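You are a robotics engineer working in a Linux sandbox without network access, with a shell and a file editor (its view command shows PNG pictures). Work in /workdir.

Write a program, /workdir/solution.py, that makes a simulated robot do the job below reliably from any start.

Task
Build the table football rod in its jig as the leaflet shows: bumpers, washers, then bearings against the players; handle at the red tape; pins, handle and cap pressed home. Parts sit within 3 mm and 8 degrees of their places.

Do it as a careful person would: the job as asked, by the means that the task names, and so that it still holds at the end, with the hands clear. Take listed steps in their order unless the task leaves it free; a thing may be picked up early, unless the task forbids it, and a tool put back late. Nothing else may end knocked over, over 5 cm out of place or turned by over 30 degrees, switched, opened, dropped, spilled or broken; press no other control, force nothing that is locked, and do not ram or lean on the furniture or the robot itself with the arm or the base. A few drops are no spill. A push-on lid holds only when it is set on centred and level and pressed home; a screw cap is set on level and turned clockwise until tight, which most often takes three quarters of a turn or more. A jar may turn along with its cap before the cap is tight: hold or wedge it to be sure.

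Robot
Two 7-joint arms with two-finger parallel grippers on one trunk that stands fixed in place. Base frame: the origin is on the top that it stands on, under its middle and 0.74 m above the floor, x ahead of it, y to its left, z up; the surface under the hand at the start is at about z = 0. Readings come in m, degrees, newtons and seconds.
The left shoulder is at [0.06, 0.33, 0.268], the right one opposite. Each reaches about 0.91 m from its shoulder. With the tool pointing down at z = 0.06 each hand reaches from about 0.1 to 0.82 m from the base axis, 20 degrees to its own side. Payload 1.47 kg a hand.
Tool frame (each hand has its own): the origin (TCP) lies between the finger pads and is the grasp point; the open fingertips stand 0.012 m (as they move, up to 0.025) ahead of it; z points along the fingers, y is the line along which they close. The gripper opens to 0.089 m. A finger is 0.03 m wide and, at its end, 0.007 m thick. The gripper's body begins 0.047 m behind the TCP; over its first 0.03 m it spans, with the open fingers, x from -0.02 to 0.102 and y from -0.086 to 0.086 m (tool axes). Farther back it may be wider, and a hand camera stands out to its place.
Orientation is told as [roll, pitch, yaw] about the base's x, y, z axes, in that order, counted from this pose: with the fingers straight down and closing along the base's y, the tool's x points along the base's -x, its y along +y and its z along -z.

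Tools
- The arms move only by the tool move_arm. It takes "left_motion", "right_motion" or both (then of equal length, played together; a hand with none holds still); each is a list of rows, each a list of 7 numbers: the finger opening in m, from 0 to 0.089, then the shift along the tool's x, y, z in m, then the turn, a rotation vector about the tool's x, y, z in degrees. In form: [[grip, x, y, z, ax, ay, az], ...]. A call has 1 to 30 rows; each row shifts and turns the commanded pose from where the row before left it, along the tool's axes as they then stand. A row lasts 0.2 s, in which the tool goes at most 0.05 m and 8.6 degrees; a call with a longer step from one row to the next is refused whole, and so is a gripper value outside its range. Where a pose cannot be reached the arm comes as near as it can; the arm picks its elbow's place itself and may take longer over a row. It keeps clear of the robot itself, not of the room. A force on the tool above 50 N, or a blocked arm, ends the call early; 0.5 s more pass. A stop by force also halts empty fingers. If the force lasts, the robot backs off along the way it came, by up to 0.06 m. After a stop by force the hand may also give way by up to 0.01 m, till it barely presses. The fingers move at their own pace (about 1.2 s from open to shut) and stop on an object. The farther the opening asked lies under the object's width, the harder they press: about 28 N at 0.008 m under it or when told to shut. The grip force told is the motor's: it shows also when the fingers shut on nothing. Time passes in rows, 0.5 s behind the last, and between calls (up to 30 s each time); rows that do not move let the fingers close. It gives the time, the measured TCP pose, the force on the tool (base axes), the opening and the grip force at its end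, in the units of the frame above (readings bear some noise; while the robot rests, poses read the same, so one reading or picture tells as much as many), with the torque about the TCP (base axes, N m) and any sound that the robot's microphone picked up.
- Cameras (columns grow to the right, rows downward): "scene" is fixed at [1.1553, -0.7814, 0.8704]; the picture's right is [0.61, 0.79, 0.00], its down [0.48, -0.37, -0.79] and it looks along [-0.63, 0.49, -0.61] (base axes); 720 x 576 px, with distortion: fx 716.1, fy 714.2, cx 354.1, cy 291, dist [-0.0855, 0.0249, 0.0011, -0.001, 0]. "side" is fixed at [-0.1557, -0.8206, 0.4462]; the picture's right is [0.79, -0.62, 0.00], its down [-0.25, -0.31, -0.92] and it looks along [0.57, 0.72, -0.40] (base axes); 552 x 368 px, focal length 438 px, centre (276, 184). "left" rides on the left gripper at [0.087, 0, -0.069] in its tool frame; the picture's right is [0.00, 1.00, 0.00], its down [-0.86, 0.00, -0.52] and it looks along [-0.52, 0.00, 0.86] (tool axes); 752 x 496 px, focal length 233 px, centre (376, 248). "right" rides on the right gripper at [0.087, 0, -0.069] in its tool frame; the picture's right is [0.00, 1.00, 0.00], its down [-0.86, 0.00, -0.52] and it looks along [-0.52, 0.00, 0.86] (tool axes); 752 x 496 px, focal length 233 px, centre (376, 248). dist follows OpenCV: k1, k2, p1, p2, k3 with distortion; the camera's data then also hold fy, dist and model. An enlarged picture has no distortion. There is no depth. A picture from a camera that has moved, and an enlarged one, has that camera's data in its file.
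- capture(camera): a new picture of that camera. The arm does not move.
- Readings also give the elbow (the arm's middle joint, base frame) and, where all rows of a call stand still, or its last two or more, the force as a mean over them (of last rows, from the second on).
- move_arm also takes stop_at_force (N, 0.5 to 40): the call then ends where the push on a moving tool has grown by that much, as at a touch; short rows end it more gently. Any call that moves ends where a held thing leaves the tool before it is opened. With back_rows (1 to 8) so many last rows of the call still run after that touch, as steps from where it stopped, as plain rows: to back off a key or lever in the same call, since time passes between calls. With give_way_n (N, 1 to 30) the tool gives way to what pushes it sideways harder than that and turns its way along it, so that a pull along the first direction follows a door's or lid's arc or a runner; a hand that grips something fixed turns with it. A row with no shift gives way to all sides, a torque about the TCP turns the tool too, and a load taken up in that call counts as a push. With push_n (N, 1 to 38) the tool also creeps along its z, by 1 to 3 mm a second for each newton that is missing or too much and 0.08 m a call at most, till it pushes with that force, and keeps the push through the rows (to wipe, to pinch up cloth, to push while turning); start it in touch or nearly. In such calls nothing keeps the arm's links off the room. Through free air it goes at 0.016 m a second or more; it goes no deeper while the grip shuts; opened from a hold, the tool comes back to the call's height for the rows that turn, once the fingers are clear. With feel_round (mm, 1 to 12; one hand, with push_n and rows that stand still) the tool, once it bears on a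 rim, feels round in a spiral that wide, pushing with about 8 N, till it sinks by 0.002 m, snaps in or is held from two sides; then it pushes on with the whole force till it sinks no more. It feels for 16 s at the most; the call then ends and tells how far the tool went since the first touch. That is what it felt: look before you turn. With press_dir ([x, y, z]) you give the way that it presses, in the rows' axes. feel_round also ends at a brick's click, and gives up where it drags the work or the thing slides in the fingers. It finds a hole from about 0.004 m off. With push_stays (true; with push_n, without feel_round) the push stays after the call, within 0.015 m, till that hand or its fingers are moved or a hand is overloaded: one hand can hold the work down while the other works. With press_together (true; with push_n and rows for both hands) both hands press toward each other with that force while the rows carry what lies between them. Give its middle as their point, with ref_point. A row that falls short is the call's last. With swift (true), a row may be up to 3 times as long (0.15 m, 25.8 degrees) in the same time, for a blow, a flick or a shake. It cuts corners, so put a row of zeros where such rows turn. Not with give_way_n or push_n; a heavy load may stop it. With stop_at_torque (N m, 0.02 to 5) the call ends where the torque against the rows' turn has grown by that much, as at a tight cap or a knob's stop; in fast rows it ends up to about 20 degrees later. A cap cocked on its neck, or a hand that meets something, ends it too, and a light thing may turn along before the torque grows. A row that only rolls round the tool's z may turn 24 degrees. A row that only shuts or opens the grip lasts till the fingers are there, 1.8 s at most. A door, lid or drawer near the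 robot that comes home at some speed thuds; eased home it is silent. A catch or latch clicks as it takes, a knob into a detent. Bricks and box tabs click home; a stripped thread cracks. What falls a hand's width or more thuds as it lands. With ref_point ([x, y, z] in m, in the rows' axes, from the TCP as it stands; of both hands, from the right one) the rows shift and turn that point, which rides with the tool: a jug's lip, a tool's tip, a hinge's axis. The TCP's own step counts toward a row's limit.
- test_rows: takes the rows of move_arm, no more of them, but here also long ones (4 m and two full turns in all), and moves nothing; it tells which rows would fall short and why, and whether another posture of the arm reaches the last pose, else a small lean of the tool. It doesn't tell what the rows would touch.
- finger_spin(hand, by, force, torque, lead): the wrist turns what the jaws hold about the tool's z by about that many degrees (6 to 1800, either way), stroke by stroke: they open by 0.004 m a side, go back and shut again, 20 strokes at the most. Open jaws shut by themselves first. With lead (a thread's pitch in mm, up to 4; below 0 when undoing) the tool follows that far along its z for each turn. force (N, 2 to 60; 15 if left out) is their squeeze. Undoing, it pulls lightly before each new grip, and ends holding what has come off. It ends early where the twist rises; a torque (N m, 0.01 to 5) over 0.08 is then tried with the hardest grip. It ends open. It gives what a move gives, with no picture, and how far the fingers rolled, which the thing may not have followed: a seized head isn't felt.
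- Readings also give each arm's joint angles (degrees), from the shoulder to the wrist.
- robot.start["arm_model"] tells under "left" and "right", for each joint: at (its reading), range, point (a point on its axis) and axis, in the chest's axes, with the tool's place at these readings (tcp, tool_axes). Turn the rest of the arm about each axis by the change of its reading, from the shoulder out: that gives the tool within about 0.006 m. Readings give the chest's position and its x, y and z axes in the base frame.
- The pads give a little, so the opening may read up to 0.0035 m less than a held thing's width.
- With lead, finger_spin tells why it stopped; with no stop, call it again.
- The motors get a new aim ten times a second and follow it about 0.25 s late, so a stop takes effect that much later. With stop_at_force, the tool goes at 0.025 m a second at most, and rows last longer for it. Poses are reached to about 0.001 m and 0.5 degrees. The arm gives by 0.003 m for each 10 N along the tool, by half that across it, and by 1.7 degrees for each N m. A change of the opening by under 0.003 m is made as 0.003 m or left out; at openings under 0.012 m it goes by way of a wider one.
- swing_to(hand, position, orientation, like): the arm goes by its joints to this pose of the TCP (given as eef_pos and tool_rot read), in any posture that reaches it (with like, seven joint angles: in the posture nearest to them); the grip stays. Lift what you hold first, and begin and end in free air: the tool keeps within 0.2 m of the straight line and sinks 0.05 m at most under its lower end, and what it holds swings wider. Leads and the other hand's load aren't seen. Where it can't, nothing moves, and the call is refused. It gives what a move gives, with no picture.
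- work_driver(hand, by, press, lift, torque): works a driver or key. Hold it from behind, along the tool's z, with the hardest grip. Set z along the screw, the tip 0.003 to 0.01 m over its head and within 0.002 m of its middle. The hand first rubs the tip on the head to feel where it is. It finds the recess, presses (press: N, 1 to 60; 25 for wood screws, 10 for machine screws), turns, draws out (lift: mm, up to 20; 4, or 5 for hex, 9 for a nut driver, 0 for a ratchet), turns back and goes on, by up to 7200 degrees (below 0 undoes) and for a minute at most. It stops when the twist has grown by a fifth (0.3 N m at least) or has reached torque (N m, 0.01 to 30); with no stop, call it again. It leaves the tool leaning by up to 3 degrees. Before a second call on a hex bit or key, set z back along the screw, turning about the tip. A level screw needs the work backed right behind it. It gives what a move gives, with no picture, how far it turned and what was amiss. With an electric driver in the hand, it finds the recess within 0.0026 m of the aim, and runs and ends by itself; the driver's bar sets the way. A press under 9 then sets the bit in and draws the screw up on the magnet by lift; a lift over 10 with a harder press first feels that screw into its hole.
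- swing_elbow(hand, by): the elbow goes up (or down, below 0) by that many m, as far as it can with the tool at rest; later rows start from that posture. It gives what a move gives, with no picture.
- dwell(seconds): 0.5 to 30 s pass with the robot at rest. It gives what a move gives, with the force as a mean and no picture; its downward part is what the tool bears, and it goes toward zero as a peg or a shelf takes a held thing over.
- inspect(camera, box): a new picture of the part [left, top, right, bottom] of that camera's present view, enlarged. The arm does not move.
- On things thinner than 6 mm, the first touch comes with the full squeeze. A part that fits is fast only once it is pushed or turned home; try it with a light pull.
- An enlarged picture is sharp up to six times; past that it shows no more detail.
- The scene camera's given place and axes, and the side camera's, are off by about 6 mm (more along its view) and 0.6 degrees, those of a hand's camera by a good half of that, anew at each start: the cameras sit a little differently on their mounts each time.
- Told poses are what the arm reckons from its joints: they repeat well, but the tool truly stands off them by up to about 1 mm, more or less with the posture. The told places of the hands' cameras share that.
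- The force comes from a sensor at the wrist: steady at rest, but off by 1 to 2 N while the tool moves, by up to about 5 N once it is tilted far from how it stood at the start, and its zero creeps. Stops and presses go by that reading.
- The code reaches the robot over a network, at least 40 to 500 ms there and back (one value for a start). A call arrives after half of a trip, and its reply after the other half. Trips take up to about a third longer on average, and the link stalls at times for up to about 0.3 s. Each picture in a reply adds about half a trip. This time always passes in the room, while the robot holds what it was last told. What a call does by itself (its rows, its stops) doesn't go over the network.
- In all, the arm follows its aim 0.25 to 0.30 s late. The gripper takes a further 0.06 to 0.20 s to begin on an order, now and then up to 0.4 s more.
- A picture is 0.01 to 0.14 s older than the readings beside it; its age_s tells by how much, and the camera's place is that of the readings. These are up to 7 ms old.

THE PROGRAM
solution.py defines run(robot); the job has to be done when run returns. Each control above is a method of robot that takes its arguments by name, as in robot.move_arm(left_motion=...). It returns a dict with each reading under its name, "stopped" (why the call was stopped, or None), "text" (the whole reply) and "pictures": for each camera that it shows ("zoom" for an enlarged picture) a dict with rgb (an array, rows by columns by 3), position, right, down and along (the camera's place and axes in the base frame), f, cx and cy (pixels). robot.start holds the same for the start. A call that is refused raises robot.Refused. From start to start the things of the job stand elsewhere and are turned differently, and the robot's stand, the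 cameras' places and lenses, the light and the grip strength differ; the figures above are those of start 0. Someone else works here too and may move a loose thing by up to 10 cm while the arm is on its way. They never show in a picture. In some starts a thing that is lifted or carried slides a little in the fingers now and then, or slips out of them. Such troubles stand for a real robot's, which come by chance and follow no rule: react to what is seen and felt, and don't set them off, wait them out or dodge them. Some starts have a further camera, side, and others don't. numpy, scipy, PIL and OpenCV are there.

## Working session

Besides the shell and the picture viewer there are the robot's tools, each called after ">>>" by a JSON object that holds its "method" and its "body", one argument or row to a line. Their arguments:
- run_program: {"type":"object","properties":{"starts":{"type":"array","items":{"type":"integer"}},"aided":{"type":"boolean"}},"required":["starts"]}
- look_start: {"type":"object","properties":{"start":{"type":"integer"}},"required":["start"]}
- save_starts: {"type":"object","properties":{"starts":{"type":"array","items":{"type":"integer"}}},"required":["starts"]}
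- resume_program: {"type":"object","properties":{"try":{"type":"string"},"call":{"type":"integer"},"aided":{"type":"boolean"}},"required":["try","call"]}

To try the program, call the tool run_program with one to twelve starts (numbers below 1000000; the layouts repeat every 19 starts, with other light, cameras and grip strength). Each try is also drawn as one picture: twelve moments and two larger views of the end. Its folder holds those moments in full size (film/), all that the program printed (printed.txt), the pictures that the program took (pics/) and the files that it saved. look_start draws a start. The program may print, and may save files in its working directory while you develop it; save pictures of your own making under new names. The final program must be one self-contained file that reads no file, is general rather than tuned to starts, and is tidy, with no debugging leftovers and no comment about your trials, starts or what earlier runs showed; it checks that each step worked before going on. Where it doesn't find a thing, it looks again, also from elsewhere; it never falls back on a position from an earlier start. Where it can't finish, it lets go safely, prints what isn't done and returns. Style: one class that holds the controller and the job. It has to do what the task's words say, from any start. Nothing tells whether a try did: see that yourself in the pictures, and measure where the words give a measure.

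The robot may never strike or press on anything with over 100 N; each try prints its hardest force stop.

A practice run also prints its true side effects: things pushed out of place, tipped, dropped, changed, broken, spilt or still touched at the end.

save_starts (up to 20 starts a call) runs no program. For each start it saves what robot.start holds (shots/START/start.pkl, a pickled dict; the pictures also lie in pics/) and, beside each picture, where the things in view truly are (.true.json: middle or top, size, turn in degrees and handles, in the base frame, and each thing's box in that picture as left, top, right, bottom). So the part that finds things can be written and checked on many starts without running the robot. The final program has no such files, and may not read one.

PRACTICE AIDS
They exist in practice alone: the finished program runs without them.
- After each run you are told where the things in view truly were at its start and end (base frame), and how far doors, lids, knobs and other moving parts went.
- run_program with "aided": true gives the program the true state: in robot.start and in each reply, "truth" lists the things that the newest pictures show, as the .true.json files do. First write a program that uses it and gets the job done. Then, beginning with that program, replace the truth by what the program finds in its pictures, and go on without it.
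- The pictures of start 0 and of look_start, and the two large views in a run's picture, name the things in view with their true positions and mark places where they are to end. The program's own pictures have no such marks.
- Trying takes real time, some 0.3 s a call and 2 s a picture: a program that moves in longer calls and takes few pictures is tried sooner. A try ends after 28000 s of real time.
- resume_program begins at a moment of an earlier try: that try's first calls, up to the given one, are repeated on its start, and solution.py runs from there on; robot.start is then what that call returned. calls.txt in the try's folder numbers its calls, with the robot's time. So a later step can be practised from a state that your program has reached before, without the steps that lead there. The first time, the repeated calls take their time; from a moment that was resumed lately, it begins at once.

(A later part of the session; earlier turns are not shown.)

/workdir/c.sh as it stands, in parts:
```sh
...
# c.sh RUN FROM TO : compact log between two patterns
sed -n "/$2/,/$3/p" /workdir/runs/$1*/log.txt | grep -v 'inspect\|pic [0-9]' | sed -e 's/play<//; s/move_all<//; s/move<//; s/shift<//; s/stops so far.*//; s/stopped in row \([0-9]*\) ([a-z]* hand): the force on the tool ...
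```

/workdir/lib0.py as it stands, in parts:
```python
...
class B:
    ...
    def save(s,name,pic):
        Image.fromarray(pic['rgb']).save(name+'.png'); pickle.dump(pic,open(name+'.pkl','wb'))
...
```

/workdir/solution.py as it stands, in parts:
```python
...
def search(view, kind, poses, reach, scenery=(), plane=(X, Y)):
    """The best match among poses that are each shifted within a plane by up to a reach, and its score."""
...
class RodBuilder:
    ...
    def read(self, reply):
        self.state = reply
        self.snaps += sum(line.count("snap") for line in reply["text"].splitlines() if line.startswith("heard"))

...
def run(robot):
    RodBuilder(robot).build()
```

View /workdir/pics/ends0.png

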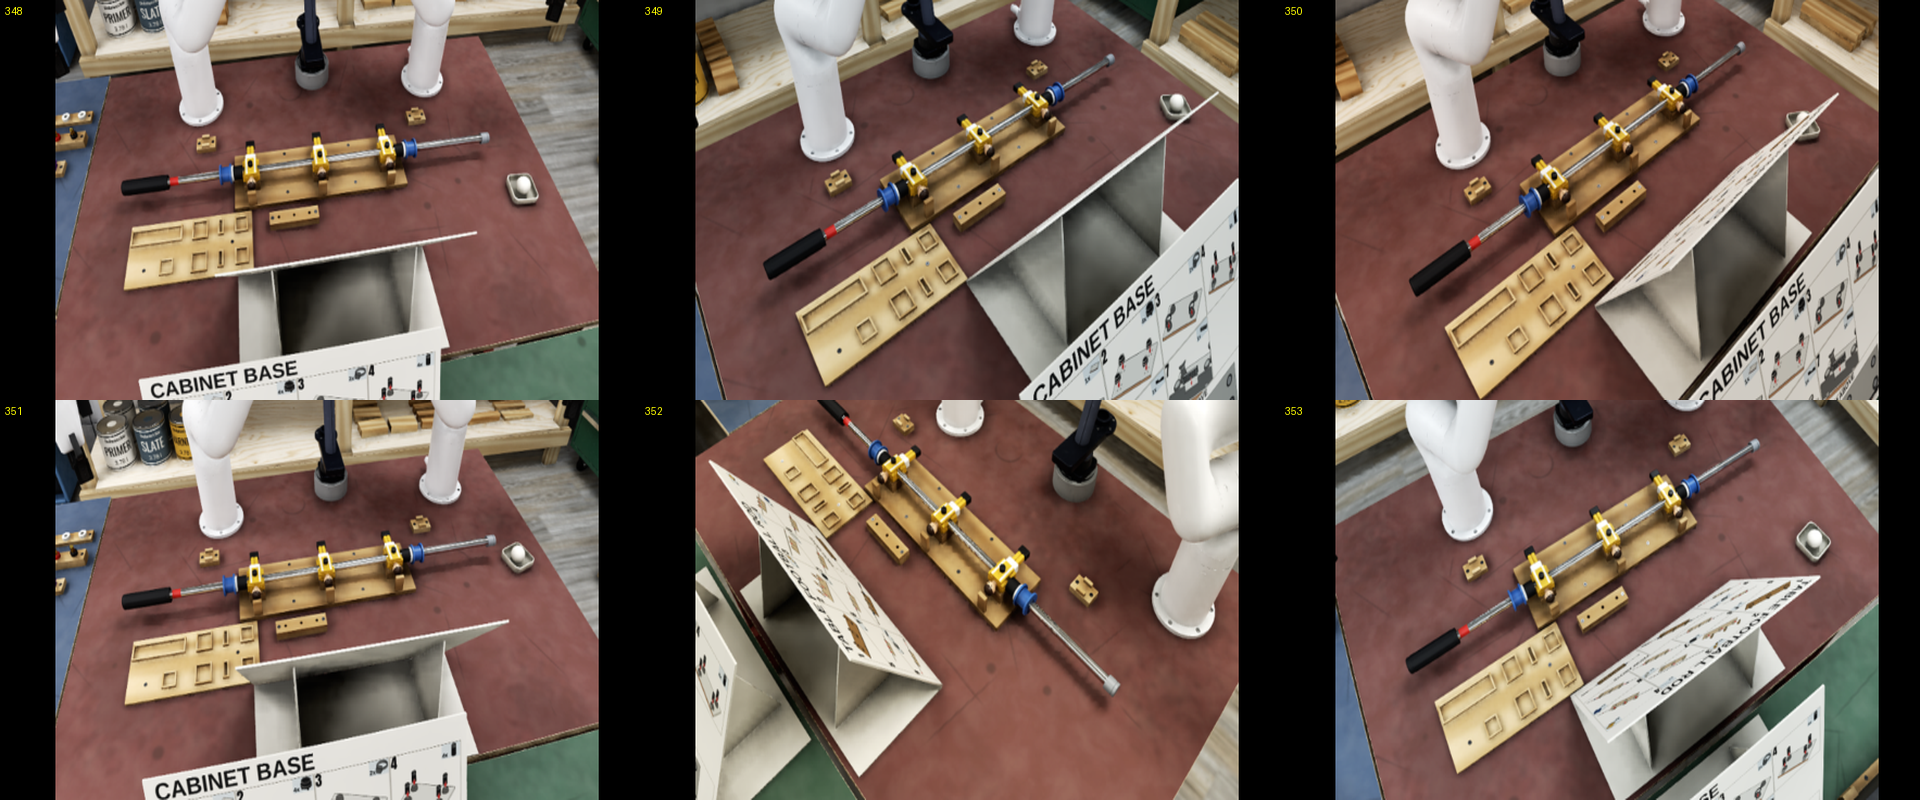

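View /workdir/pics/ends1.png

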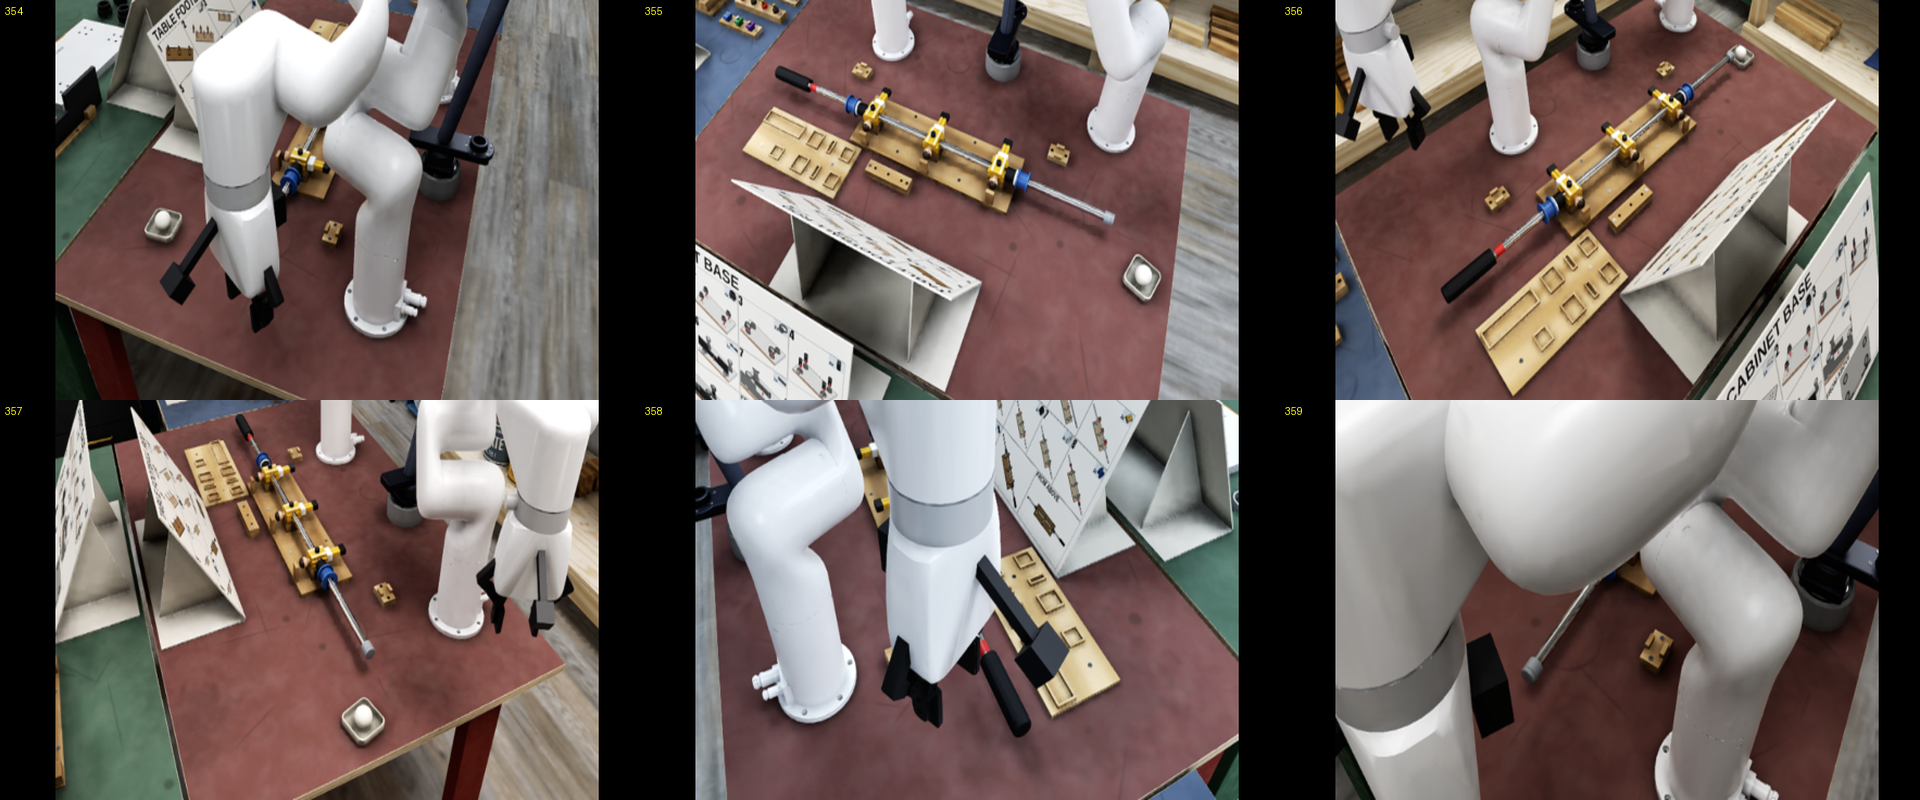

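```bash
cd /workdir; python - <<'E'
from PIL import Image, ImageDraw
sheet=Image.new('RGB',(1920,600))
for i,s in enumerate((354,358,359)):
    im=Image.open(f'runs/094_start{s}/film.png').convert('RGB')
    c=im.crop((657,600,1083,1000)).resize((640,600),Image.LANCZOS)
    ImageDraw.Draw(c).text((5,5),str(s),fill=(255,255,0))
    sheet.paste(c,(640*i,0))
sheet.save('pics/ends2.png')
E
grep -n "#" solution.py | grep -v -- "-----" | cut -c1-170 | head -40; grep -n -i -E "\b(trial|start [0-9]|earlier run|debug|todo)" solution.py | head; grep -n "print(" solution.py
```

```text
219:# The kit. Players and chests have their origin under the pin hole and x toward the head; round parts
220:# have x along their axis, toward the pin's point and toward the mouth of the cap and of the handle.
265:# How many of each there are, the mark of a sure match, and the patch that gives one away: its colours,
266:# its size and its place on the thing (mm).
289:# For the larger things, the turns that are tried (to either side, and their step) and the shifts (m).
294:# How the parts lie when they are the right way up, and how those stand that have fallen on an end.
301:# The rolls and turns after which a part looks much the same.
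304:# Ways to take a part that lies with its x level: the closing line's turn from its y, its width there,
305:# the gripped spot along x and up, how far the tips pass it, the least height of the tips over the
306:# table (all mm), the hand's pitches, how far off the pad's middle the spot may be, and a demerit.
307:# A part sits exactly in the jaws only in the way without demerit; the others serve to fetch it out.
333:# Routes to try: how far the tool rises at both ends, and how high and how far along it draws in toward the shoulder.
338:# Places in the jig and on the rod (m): heights over the table, and distances from the rod's middle.
350:# Where the hands stand to look over the table: how far ahead, how far to their sides, and their pitch.
445:    """How well the picture shows the edges' contrasts at pixels, given as edges by trials by 2."""
496:    def misses(trial, found):
497:        return np.concatenate([((project(view, placed(trial, edges.points)) - pixels) * edges.normals).sum(1)
577:    def scores(trials):
578:        sunk = np.maximum(-placed(trials, surface[0][::3])[..., 2].min(1), 0.0)
579:        return cover(views, maps, surface, trials) - sunk / 0.02
588:            trials = poses @ frame(middle + steps[:, :3], spins) @ frame(-middle)
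589:            tried = scores(trials)
590:            poses[tried > marks], marks = trials[tried > marks], np.maximum(tried, marks)
1154:        return [self.resting(kind, trial) for trial in turned_about(pose, point, np.array(turns))]
2184:                print(f"All parts are on their seats and pressed, but {self.snaps} of {PUSH_FITS} push fits were heard to snap.")
2186:            print(f"Stopped: {trouble}. Not done: " + ", ".join(step[0] for step in steps))
```

View /workdir/pics/ends2.png

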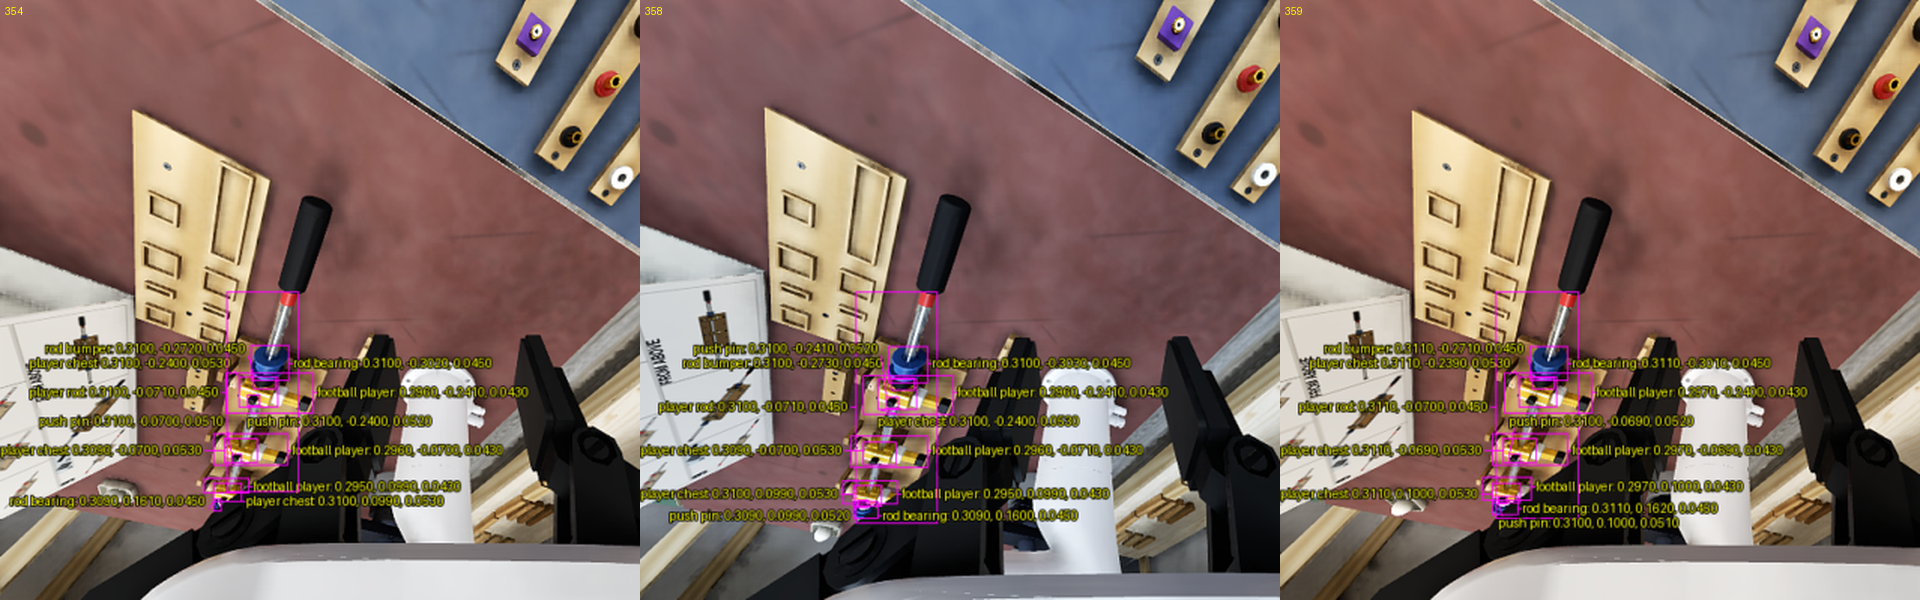

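```bash
cd /workdir; d=$(ls -d runs/060*|head -1); echo $d; sed -n '/^def run(robot)/,$p' $d/solution.py | tail -40 | cut -c1-190; echo ----; grep -v '<settle' $d/log.txt | sed -e 's/play<//; s/move<//; s/shift<//; s/<logged//; s/move_all<//; s/, /,/g' | cut -c1-190 | head -40; cmp solution.py final_b.py && echo same
```

```text
runs/060_start282
def run(robot):
    b=restore(Dev,robot,glob.glob('/workdir/runs/057_start282/ck_last_look.pkl')[0]); REC.b=b; L=b.robot.log; h='left'
    cap=b.all_of('cap')[0]; b.park('right'); c=spot(b.on_rod(1,.435)); inward=axis(b.on_rod(1,0),0); side=np.cross(Z,inward)
    up=frame(c+Z*(tip_reach(.022)-.009),attitude(heading(inward)+180))
    # side views of the hanging cap
    b.set_grip(h,0.04)
    for yaw in (0,180):
        p=b.viewpoint(h,c,0.16,yaw,55.0)
        if b.rate(h,p[None],0.04)[0]>0: b.travel(h,p); b.snap(h,c,0.05)
    b.travel(h,shifted(up,Z*.05)); b.settle(h,up); b.set_grip(h,0.0); n=b.snaps
    b.shift(h,-inward*.022,step=.002); b.settle(h,shifted(up,-inward*.022+Z*.0005)); b.shift(h,inward*.018,step=.001,stop_at_force=4.0)
    rng=np.random.default_rng(0); out=[]
    for dz in (0.5,1.0,0.0,1.4,0.75,0.25,-0.4):
        for dx in (0,.4,-.4,.8,-.8,1.3,-1.3):
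            t=shifted(up,(side*dx+Z*dz)*MM); b.settle(h,shifted(t,-inward*.004),0.0003)
            b.shift(h,inward*.007,step=.0005,stop_at_force=2.5); p=spot(b.pose(h))-spot(up); f=b.force(h)
            b.shift(h,inward*.0045,step=.001,rest=1); q=spot(b.pose(h))-spot(up)
            L('GRID',dx,dz,np.round([p@inward*1e3,p@side*1e3,p[2]*1e3,q@inward*1e3],1),f,b.force(h),b.snaps-n)
            b.move(h,b.pose(h))
            if b.snaps>n: print('SNAP',dx,dz); return
    b.set_grip(h,0.04); b.shift(h,Z*.05); print('none')
----
1213 1953s swing<travel<park  R p[179.9,-599.5,270.4] r[0.0,0.2,120.1] F[0.0,-0.1,0.2] w50.0/0 q[-66,-36,0,142,0,74,-6]  
1214 1954s travel<park  R p[180.2,-599.6,270.3] r[0.0,0.1,120.1] F[-0.1,-0.1,0.1] w50.0/0   
1215 1956s set_grip<_run_code  L p[317.8,400.1,104.2] r[9.6,-0.5,90.2] F[-0.1,-0.3,0.0] w40.3/0   
1216 1959s swing<travel<_run_code  L p[329.8,365.2,146.2] r[0.2,-43.0,179.8] F[-0.5,-0.2,0.1] w40.3/0 q[-8,6,4,127,-3,90,-3]  
1217 1960s travel<_run_code  L p[329.8,365.3,146.2] r[0.3,-43.0,179.7] F[-0.8,-0.5,0.2] w40.3/0   
1218 inspect left enlarge<enlarge<snap
   pic 115
1219 1964s swing<travel<_run_code  L p[309.1,365.1,111.5] r[0.0,-0.1,90.1] F[-0.1,-0.1,0.0] w40.3/0 q[-9,-35,1,169,0,47,-98]  
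1220 1965s travel<_run_code  L p[309.1,365.1,111.4] r[0.0,-0.1,90.1] F[-0.3,-0.1,0.1] w40.3/0   
1228 1974s set_grip<_run_code  L p[309.4,365.0,61.1] r[0.0,-0.1,90.1] F[-0.6,-0.1,-0.2] w22.3/28   
1229 1977s shift  L p[309.7,386.9,60.7] r[0.0,-0.1,90.1] F[-0.5,0.0,-0.2] w22.3/28   
1231 1983s shift {'stop_at_force': 4.0} L p[309.2,370.5,62.0] r[0.0,-0.1,90.0] F[-0.4,-0.1,-1.4] w22.3/28   
1234 1989s shift {'stop_at_force': 2.5} L p[309.4,364.5,61.7] r[0.0,-0.1,90.0] F[-0.4,0.7,-1.1] w22.3/28  STOP stopped in row 13 (left hand): the force on the tool changed by as much as was 
1235 1991s shift  L p[309.6,363.8,62.5] r[-0.1,-0.4,90.3] F[-1.0,14.7,-0.6] w22.3/28   
GRID 0 0.5 [0.7 0.4 0.  1.4] [-0.4  0.7 -1.1] [-1.  14.7 -0.6] 0
1236 1992s move  L p[309.7,364.2,62.1] r[-0.1,-0.5,90.4] F[-0.1,2.6,-1.4] w22.3/28   
1239 1997s shift {'stop_at_force': 2.5} L p[309.3,364.4,62.0] r[-0.1,-0.1,90.0] F[-0.1,0.7,-0.5] w22.3/27  STOP stopped in row 12 (left hand): the force on the tool changed by as much as was
1240 1999s shift  L p[309.7,363.9,62.4] r[-0.2,-0.4,90.3] F[-1.0,14.6,-0.3] w22.3/28   
GRID 0.4 0.5 [0.8 0.3 0.3 1.3] [-0.1  0.7 -0.5] [-1.  14.6 -0.3] 0
1241 2000s move  L p[309.8,364.3,62.1] r[-0.2,-0.5,90.3] F[-0.5,2.2,-0.2] w22.3/28   
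1244 2006s shift {'stop_at_force': 2.5} L p[308.7,364.4,62.1] r[0.2,-0.1,90.2] F[-0.2,0.5,-0.3] w22.3/28  STOP stopped in row 12 (left hand): the force on the tool changed by as much as was 
1245 2008s shift  L p[309.1,364.0,62.7] r[0.1,-0.5,90.5] F[-0.7,15.3,-0.4] w22.3/29   
GRID -0.4 0.5 [ 0.8 -0.3  0.4  1.2] [-0.2  0.5 -0.3] [-0.7 15.3 -0.4] 0
1246 2009s move  L p[309.1,364.3,62.3] r[0.1,-0.5,90.5] F[-0.2,2.3,-0.3] w22.3/27   
1254 2020s shift {'stop_at_force': 2.5} L p[309.6,364.4,61.7] r[0.1,-0.1,90.1] F[-0.4,0.6,-0.4] w22.3/28  STOP stopped in row 13 (left hand): the force on the tool changed by as much as was 
1255 2022s shift  L p[310.1,363.9,63.1] r[0.0,-0.4,90.4] F[-0.9,14.2,-1.0] w22.3/28   
GRID 0.8 0.5 [0.8 0.6 0.  1.3] [-0.4  0.6 -0.4] [-0.9 14.2 -1. ] 0
1256 2023s move  L p[310.1,364.2,62.7] r[-0.1,-0.5,90.4] F[-0.4,2.4,-1.6] w22.3/28   
1258 2027s shift {'stop_at_force': 2.5} L p[308.7,364.4,61.6] r[-0.1,0.2,90.2] F[-0.4,0.7,-0.8] w22.3/28  STOP stopped in row 12 (left hand): the force on the tool changed by as much as was 
1259 2029s shift  L p[309.0,363.9,62.3] r[-0.2,-0.2,90.5] F[-0.8,15.3,-0.5] w22.3/28   
GRID -0.8 0.5 [ 0.8 -0.3 -0.1  1.3] [-0.4  0.7 -0.8] [-0.8 15.3 -0.5] 0
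1260 2030s move  L p[309.1,364.3,62.0] r[-0.2,-0.3,90.5] F[-0.3,2.4,-1.1] w22.3/28   
1268 2041s shift {'stop_at_force': 2.5} L p[310.9,364.5,61.4] r[0.1,0.1,90.0] F[-0.6,0.4,-0.9] w22.3/28  STOP stopped in row 13 (left hand): the force on the tool changed by as much as was a
1269 2043s shift  L p[310.8,363.9,62.9] r[0.0,-0.3,90.3] F[-0.5,14.2,-0.8] w22.3/28   
GRID 1.3 0.5 [ 0.7  1.9 -0.3  1.3] [-0.6  0.4 -0.9] [-0.5 14.2 -0.8] 0
1270 2044s move  L p[310.9,364.3,62.6] r[0.0,-0.4,90.3] F[-0.3,2.6,-1.7] w22.3/28   
1278 2055s shift {'stop_at_force': 2.5} L p[307.7,364.4,61.8] r[0.0,-0.3,90.3] F[0.3,0.7,-0.7] w22.3/28  STOP stopped in row 13 (left hand): the force on the tool changed by as much as was a
1279 2057s shift  L p[308.2,364.0,62.5] r[-0.2,-0.3,90.2] F[-0.7,14.9,-0.8] w22.3/28   
GRID -1.3 0.5 [ 0.8 -1.3  0.1  1.2] [ 0.3  0.7 -0.7] [-0.7 14.9 -0.8] 0
1280 2058s move  L p[308.5,364.3,62.0] r[-0.1,-0.4,90.3] F[-0.7,4.2,-1.1] w22.3/28   
same
```

```bash
cd /workdir; for n in 029 030 031 032 033 034 035 036 037 038 039 040 041 042 043 044 045 046 047 048 059 064 065; do d=$(ls -d runs/${n}* 2>/dev/null| head -1); [ -z "$d" ] && continue; python - "$d" <<'E'
import sys,re
d=sys.argv[1]
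s=open(d+'/solution.py').read()
r=s[s.rfind('def run(robot)'):]
if 'cap' not in r: sys.exit()
L=[l.strip() for l in r.splitlines() if re.search(r'\bfor\b.*(range|\()|spin|roll|push_n',l)]
print('==',d[5:],len(r.splitlines()),'lines')
for l in L[:4]: print('   ',l[:175])
E
done
```

```text
== 029_start0 14 lines
    for i in range(22):
== 030_start0 15 lines
    def roll(a0,a1):
    t0,t1=[turned_about(up,c,a,Y) for a in (a0,a1)]
    for a in np.linspace(a0,a1,5)[1:]: b.move(h,turned_about(up,c,a,Y))
    roll(20,0); push()
== 031_start0 12 lines
    for i,(d,s) in enumerate(((0,.17),(.05,.07),(-.05,.07))): cv2.imwrite(f'k{i}.png',b.snap('right',p+Y*d,s).rgb[::-1,::-1,::-1])
    for dx,dz in ((0,0),(0,1),(0,-1),(1,0),(-1,0)):
== 032_start0 14 lines
    for d in (-Z*3,-Z*6,-Z*3,X*4-Z*3,-X*5-Z*3,-Z*3): b.move(h,shifted(a,d*MM),step=0.001);
    for ax,deg in ((X,3),(X,-3),(X,0),(Z,3),(Z,-3),(Z,0),(Y,8),(Y,-8),(Y,0)): b.move(h,turned_about(a,c,deg,ax),rest=1)
    for i,(d,s) in enumerate(((0,.17),(.04,.07),(-.04,.07))): cv2.imwrite(f'k{i}.png',b.snap(g,p+Y*d,s).rgb[:,:,::-1])
== 033_start0 10 lines
    b.park('left'); m=np.min([b.rate('right',p,opening,skip) for p in stages],0); b.robot.log('marks',m); assert m.max()>0
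== 034_start0 10 lines
    for f in (8,8,8,8): p(b,h,d,way,f); tru(b,'cap','player rod')
== 035_start0 4 lines
== 036_start0 13 lines
== 038_start0 11 lines
    b.park(OTHER[hand]); m=np.min([b.rate(hand,p,opening,skip) for p in stages],0); assert m.max()>0
    for hand,i in (('left',2),('right',2),('right',0)):
== 040_start0 22 lines
    for i in range(14):
    for d in (Z*1,Z*2,Z*3.5,X*2+Z*1.5,-X*2+Z*1.5):
== 041_start0 29 lines
    for i in range(14):
    e={k:(spot(q)-spot(b.pose(k)))*[.5,0,.5] for k,q in ((h,t),(R,tr))}
    b.move_both({k:shifted(b.pose(k),Y*SIDE[k]*0.008) for k in HANDS}); b.shift(R,Z*0.06); tru(b,'cap','player rod')
    for d in (Z*0.7,Z*1.5,Z*2.5):
== 042_start0 29 lines
    for d in (X,Z):
    for s in (1,-1):
    for i in range(14):
    for i in range(24):
== 043_start0 18 lines
    for dx,dz in ((0,0),(0,.6),(0,-.6),(.6,0),(-.6,0)): test((dx,dz),shifted(out,(X*dx+Z*dz)*MM))
    for r in (-10,-20,-30,10,20,30): test(r,turned_about(out,c,r,Y))
== 044_start0 7 lines
    for k in ('cap','handle'):
== 045_start0 27 lines
    for i in range(20):
    for r in (1,2,3,4.5):
    for a in range(0,360,45):
    for s in range(14):
== 047_start0 20 lines
    for stroke in range(9):
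    for r in range(-10,39,8):
== 048_start0 14 lines
    ways=[w for w in b.grasps(thing)]; here=b.marks(thing,ways,[thing.pose],0.005); there=b.marks(thing,ways,goals,0.004,skip)
== 059_start282 3 lines
== 065_start282 14 lines
    for out,step in ((.05,.002),(.03,.0005)):
    for k in range(12):
```

```bash
cd /workdir; for n in 047 045 065; do d=$(ls -d runs/${n}*|head -1); echo "== $d"; python - "$d" <<'E'
import sys
s=open(sys.argv[1]+'/solution.py').read()
print(s[s.rfind('def run(robot)'):][:2600])
E
head -c 700 $d/printed.txt; done; grep -E "^(ROLL|R |T |PECK|GRID|[0-9]+ -?[0-9]+ )" runs/047*/log.txt | head -8 | cut -c1-160
```

```text
== runs/047_start0
def run(robot):
    b=restore(Dev,robot,glob.glob('/workdir/runs/044*/end.pkl')[0]); REC.b=b; b.state=robot.start; h='left'
    b.aim={k:b.pose(k) for k in HANDS}; b.opening[h]=0.0
    play=b.play
    def p(*a,**k):
        r=play(*a,**k)
        if 'heard' in b.state['text']: raise SystemExit
        return r
    b.play=p; L=b.robot.log
    try:
        b.shift(h,Z*0.05); b.set_grip(h,0.036)
        c=np.array([.3102,.3635,.0453]); up=frame(c+Z*(tip_reach(.022)-.009),attitude(90.0)); total=0
        b.move(h,shifted(turned_about(up,c,-10,Y),Z*0.04))
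        for stroke in range(9):
            b.settle(h,turned_about(up,c,-10,Y)); b.set_grip(h,0.0)
            for r in range(-10,39,8):
                b.settle(h,shifted(turned_about(up,c,r,Y),Y*0.004),0.0006); b.shift(h,-Y*0.008,step=0.001,stop_at_force=3.0); b.press(h,-Y,0.003,9.0)
                L('PASS',total+r+10,(spot(b.pose(h))*1e3).round(1),b.force(h)); b.move(h,shifted(b.pose(h),Y*0.0002))
            total+=48; tru(b,'cap','player rod'); b.set_grip(h,0.036)
    except SystemExit: L('HEARD')

== runs/045_start0
def run(robot):
    b=restore(Dev,robot,glob.glob('/workdir/runs/044*/end.pkl')[0]); REC.b=b; b.state=robot.start; h='left'
    play=b.play
    def p(*a,**k):
        r=play(*a,**k)
        if 'heard' in b.state['text']: raise SystemExit
        return r
    b.play=p; L=b.robot.log
    try:
        t=frame([.3100,.399,.056],attitude(90.0)); c=np.array([.3100,.399,.0455]); b.set_grip(h,0.0); b.travel(h,shifted(t,Z*.05)); b.settle(h,t)
        def load(F):
            line=b.pose(h); b.shift(h,-Y*0.012,step=0.001,stop_at_force=3.0)
            for i in range(20):
                miss=F-b.force(h)[1]
                if miss<1: break
                b.shift(h,(spot(line)-spot(b.pose(h)))*[.6,0,.6]-Y*np.clip(miss*GIVE/2,.0005,.003),step=.002)
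        load(35); tru(b,'cap','player rod'); mid=b.aim[h]
        for r in (1,2,3,4.5):
            for a in range(0,360,45):
                b.move(h,shifted(mid,(X*np.cos(np.radians(a))+Z*np.sin(np.radians(a)))*r*MM*[1,0,.6]),step=.0007)
                if a%90==0: L('AT',r,a,(spot(b.pose(h))*1e3).round(1),b.force(h)); tru(b,'cap')
        b.move(h,mid,step=.001)
        for s in range(14):
            b.move(h,shifted(b.pose(h),Y*0.004)); b.settle(h,turned_about(shifted(t,-Y*0.006),c,-8,Y)); load(30); mid=b.aim[h]; off=spot(mid)-spot(b.pose(h))
            b.play({h:b.rows(h,[shifted(turned_about(shifted(mid,-off),c,a,Y),off) for a in range(3,40,3)])}); L('ROLL',s,(spot(b.pose(h))*1e3).round(1),b.force(h)); tru(b,'cap')
        b.move(h,shifted(b.pose(h),Y*0.006))
    except SystemExit: L('HEARD')

== runs/065_start282
def run(robot):
    b=restore(Dev,robot,glob.glob('/workdir/runs/057_start282/ck_last_look.pkl')[0]); REC.b=b; L=b.robot.log; h='left'
    cap=b.all_of('cap')[0]; b.park('right'); c=spot(b.on_rod(1,.435)); inward=axis(b.on_rod(1,0),0); side=np.cross(Z,inward)
    up=frame(c+Z*(tip_reach(.022)-.009),attitude(heading(inward)+180))
    b.set_grip(h,0.04); b.travel(h,shifted(up,Z*.05)); b.settle(h,up); b.set_grip(h,0.0); n=b.snaps
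    b.shift(h,-inward*.006,step=.0005,rest=1); L('PULL',b.force(h))
    for out,step in ((.05,.002),(.03,.0005)):
        b.shift(h,-inward*out,step=.003); t=shifted(up,Z*.0005); b.settle(h,shifted(t,-inward*out))
        b.move(h,shifted(t,-inward*.003),step=step,stop_at_force=6.0); b.settle(h,shifted(t,-inward*.003))
        for k in range(12):
            b.shift(h,inward*.0007,rest=1); p=spot(b.pose(h))-spot(up); L('IN',np.round([p@inward*1e3,p@side*1e3,p[2]*1e3],1),b.force(h),b.snaps-n)
        b.dwell=None; b.read(b.robot.dwell(seconds=10.0)); L('WAIT',b.snaps-n)
        b.move(h,b.pose(h))
    b.set_grip(h,0.04); b.shift(h,Z*.05); print('snaps',b.snaps-n)

snaps 0
```

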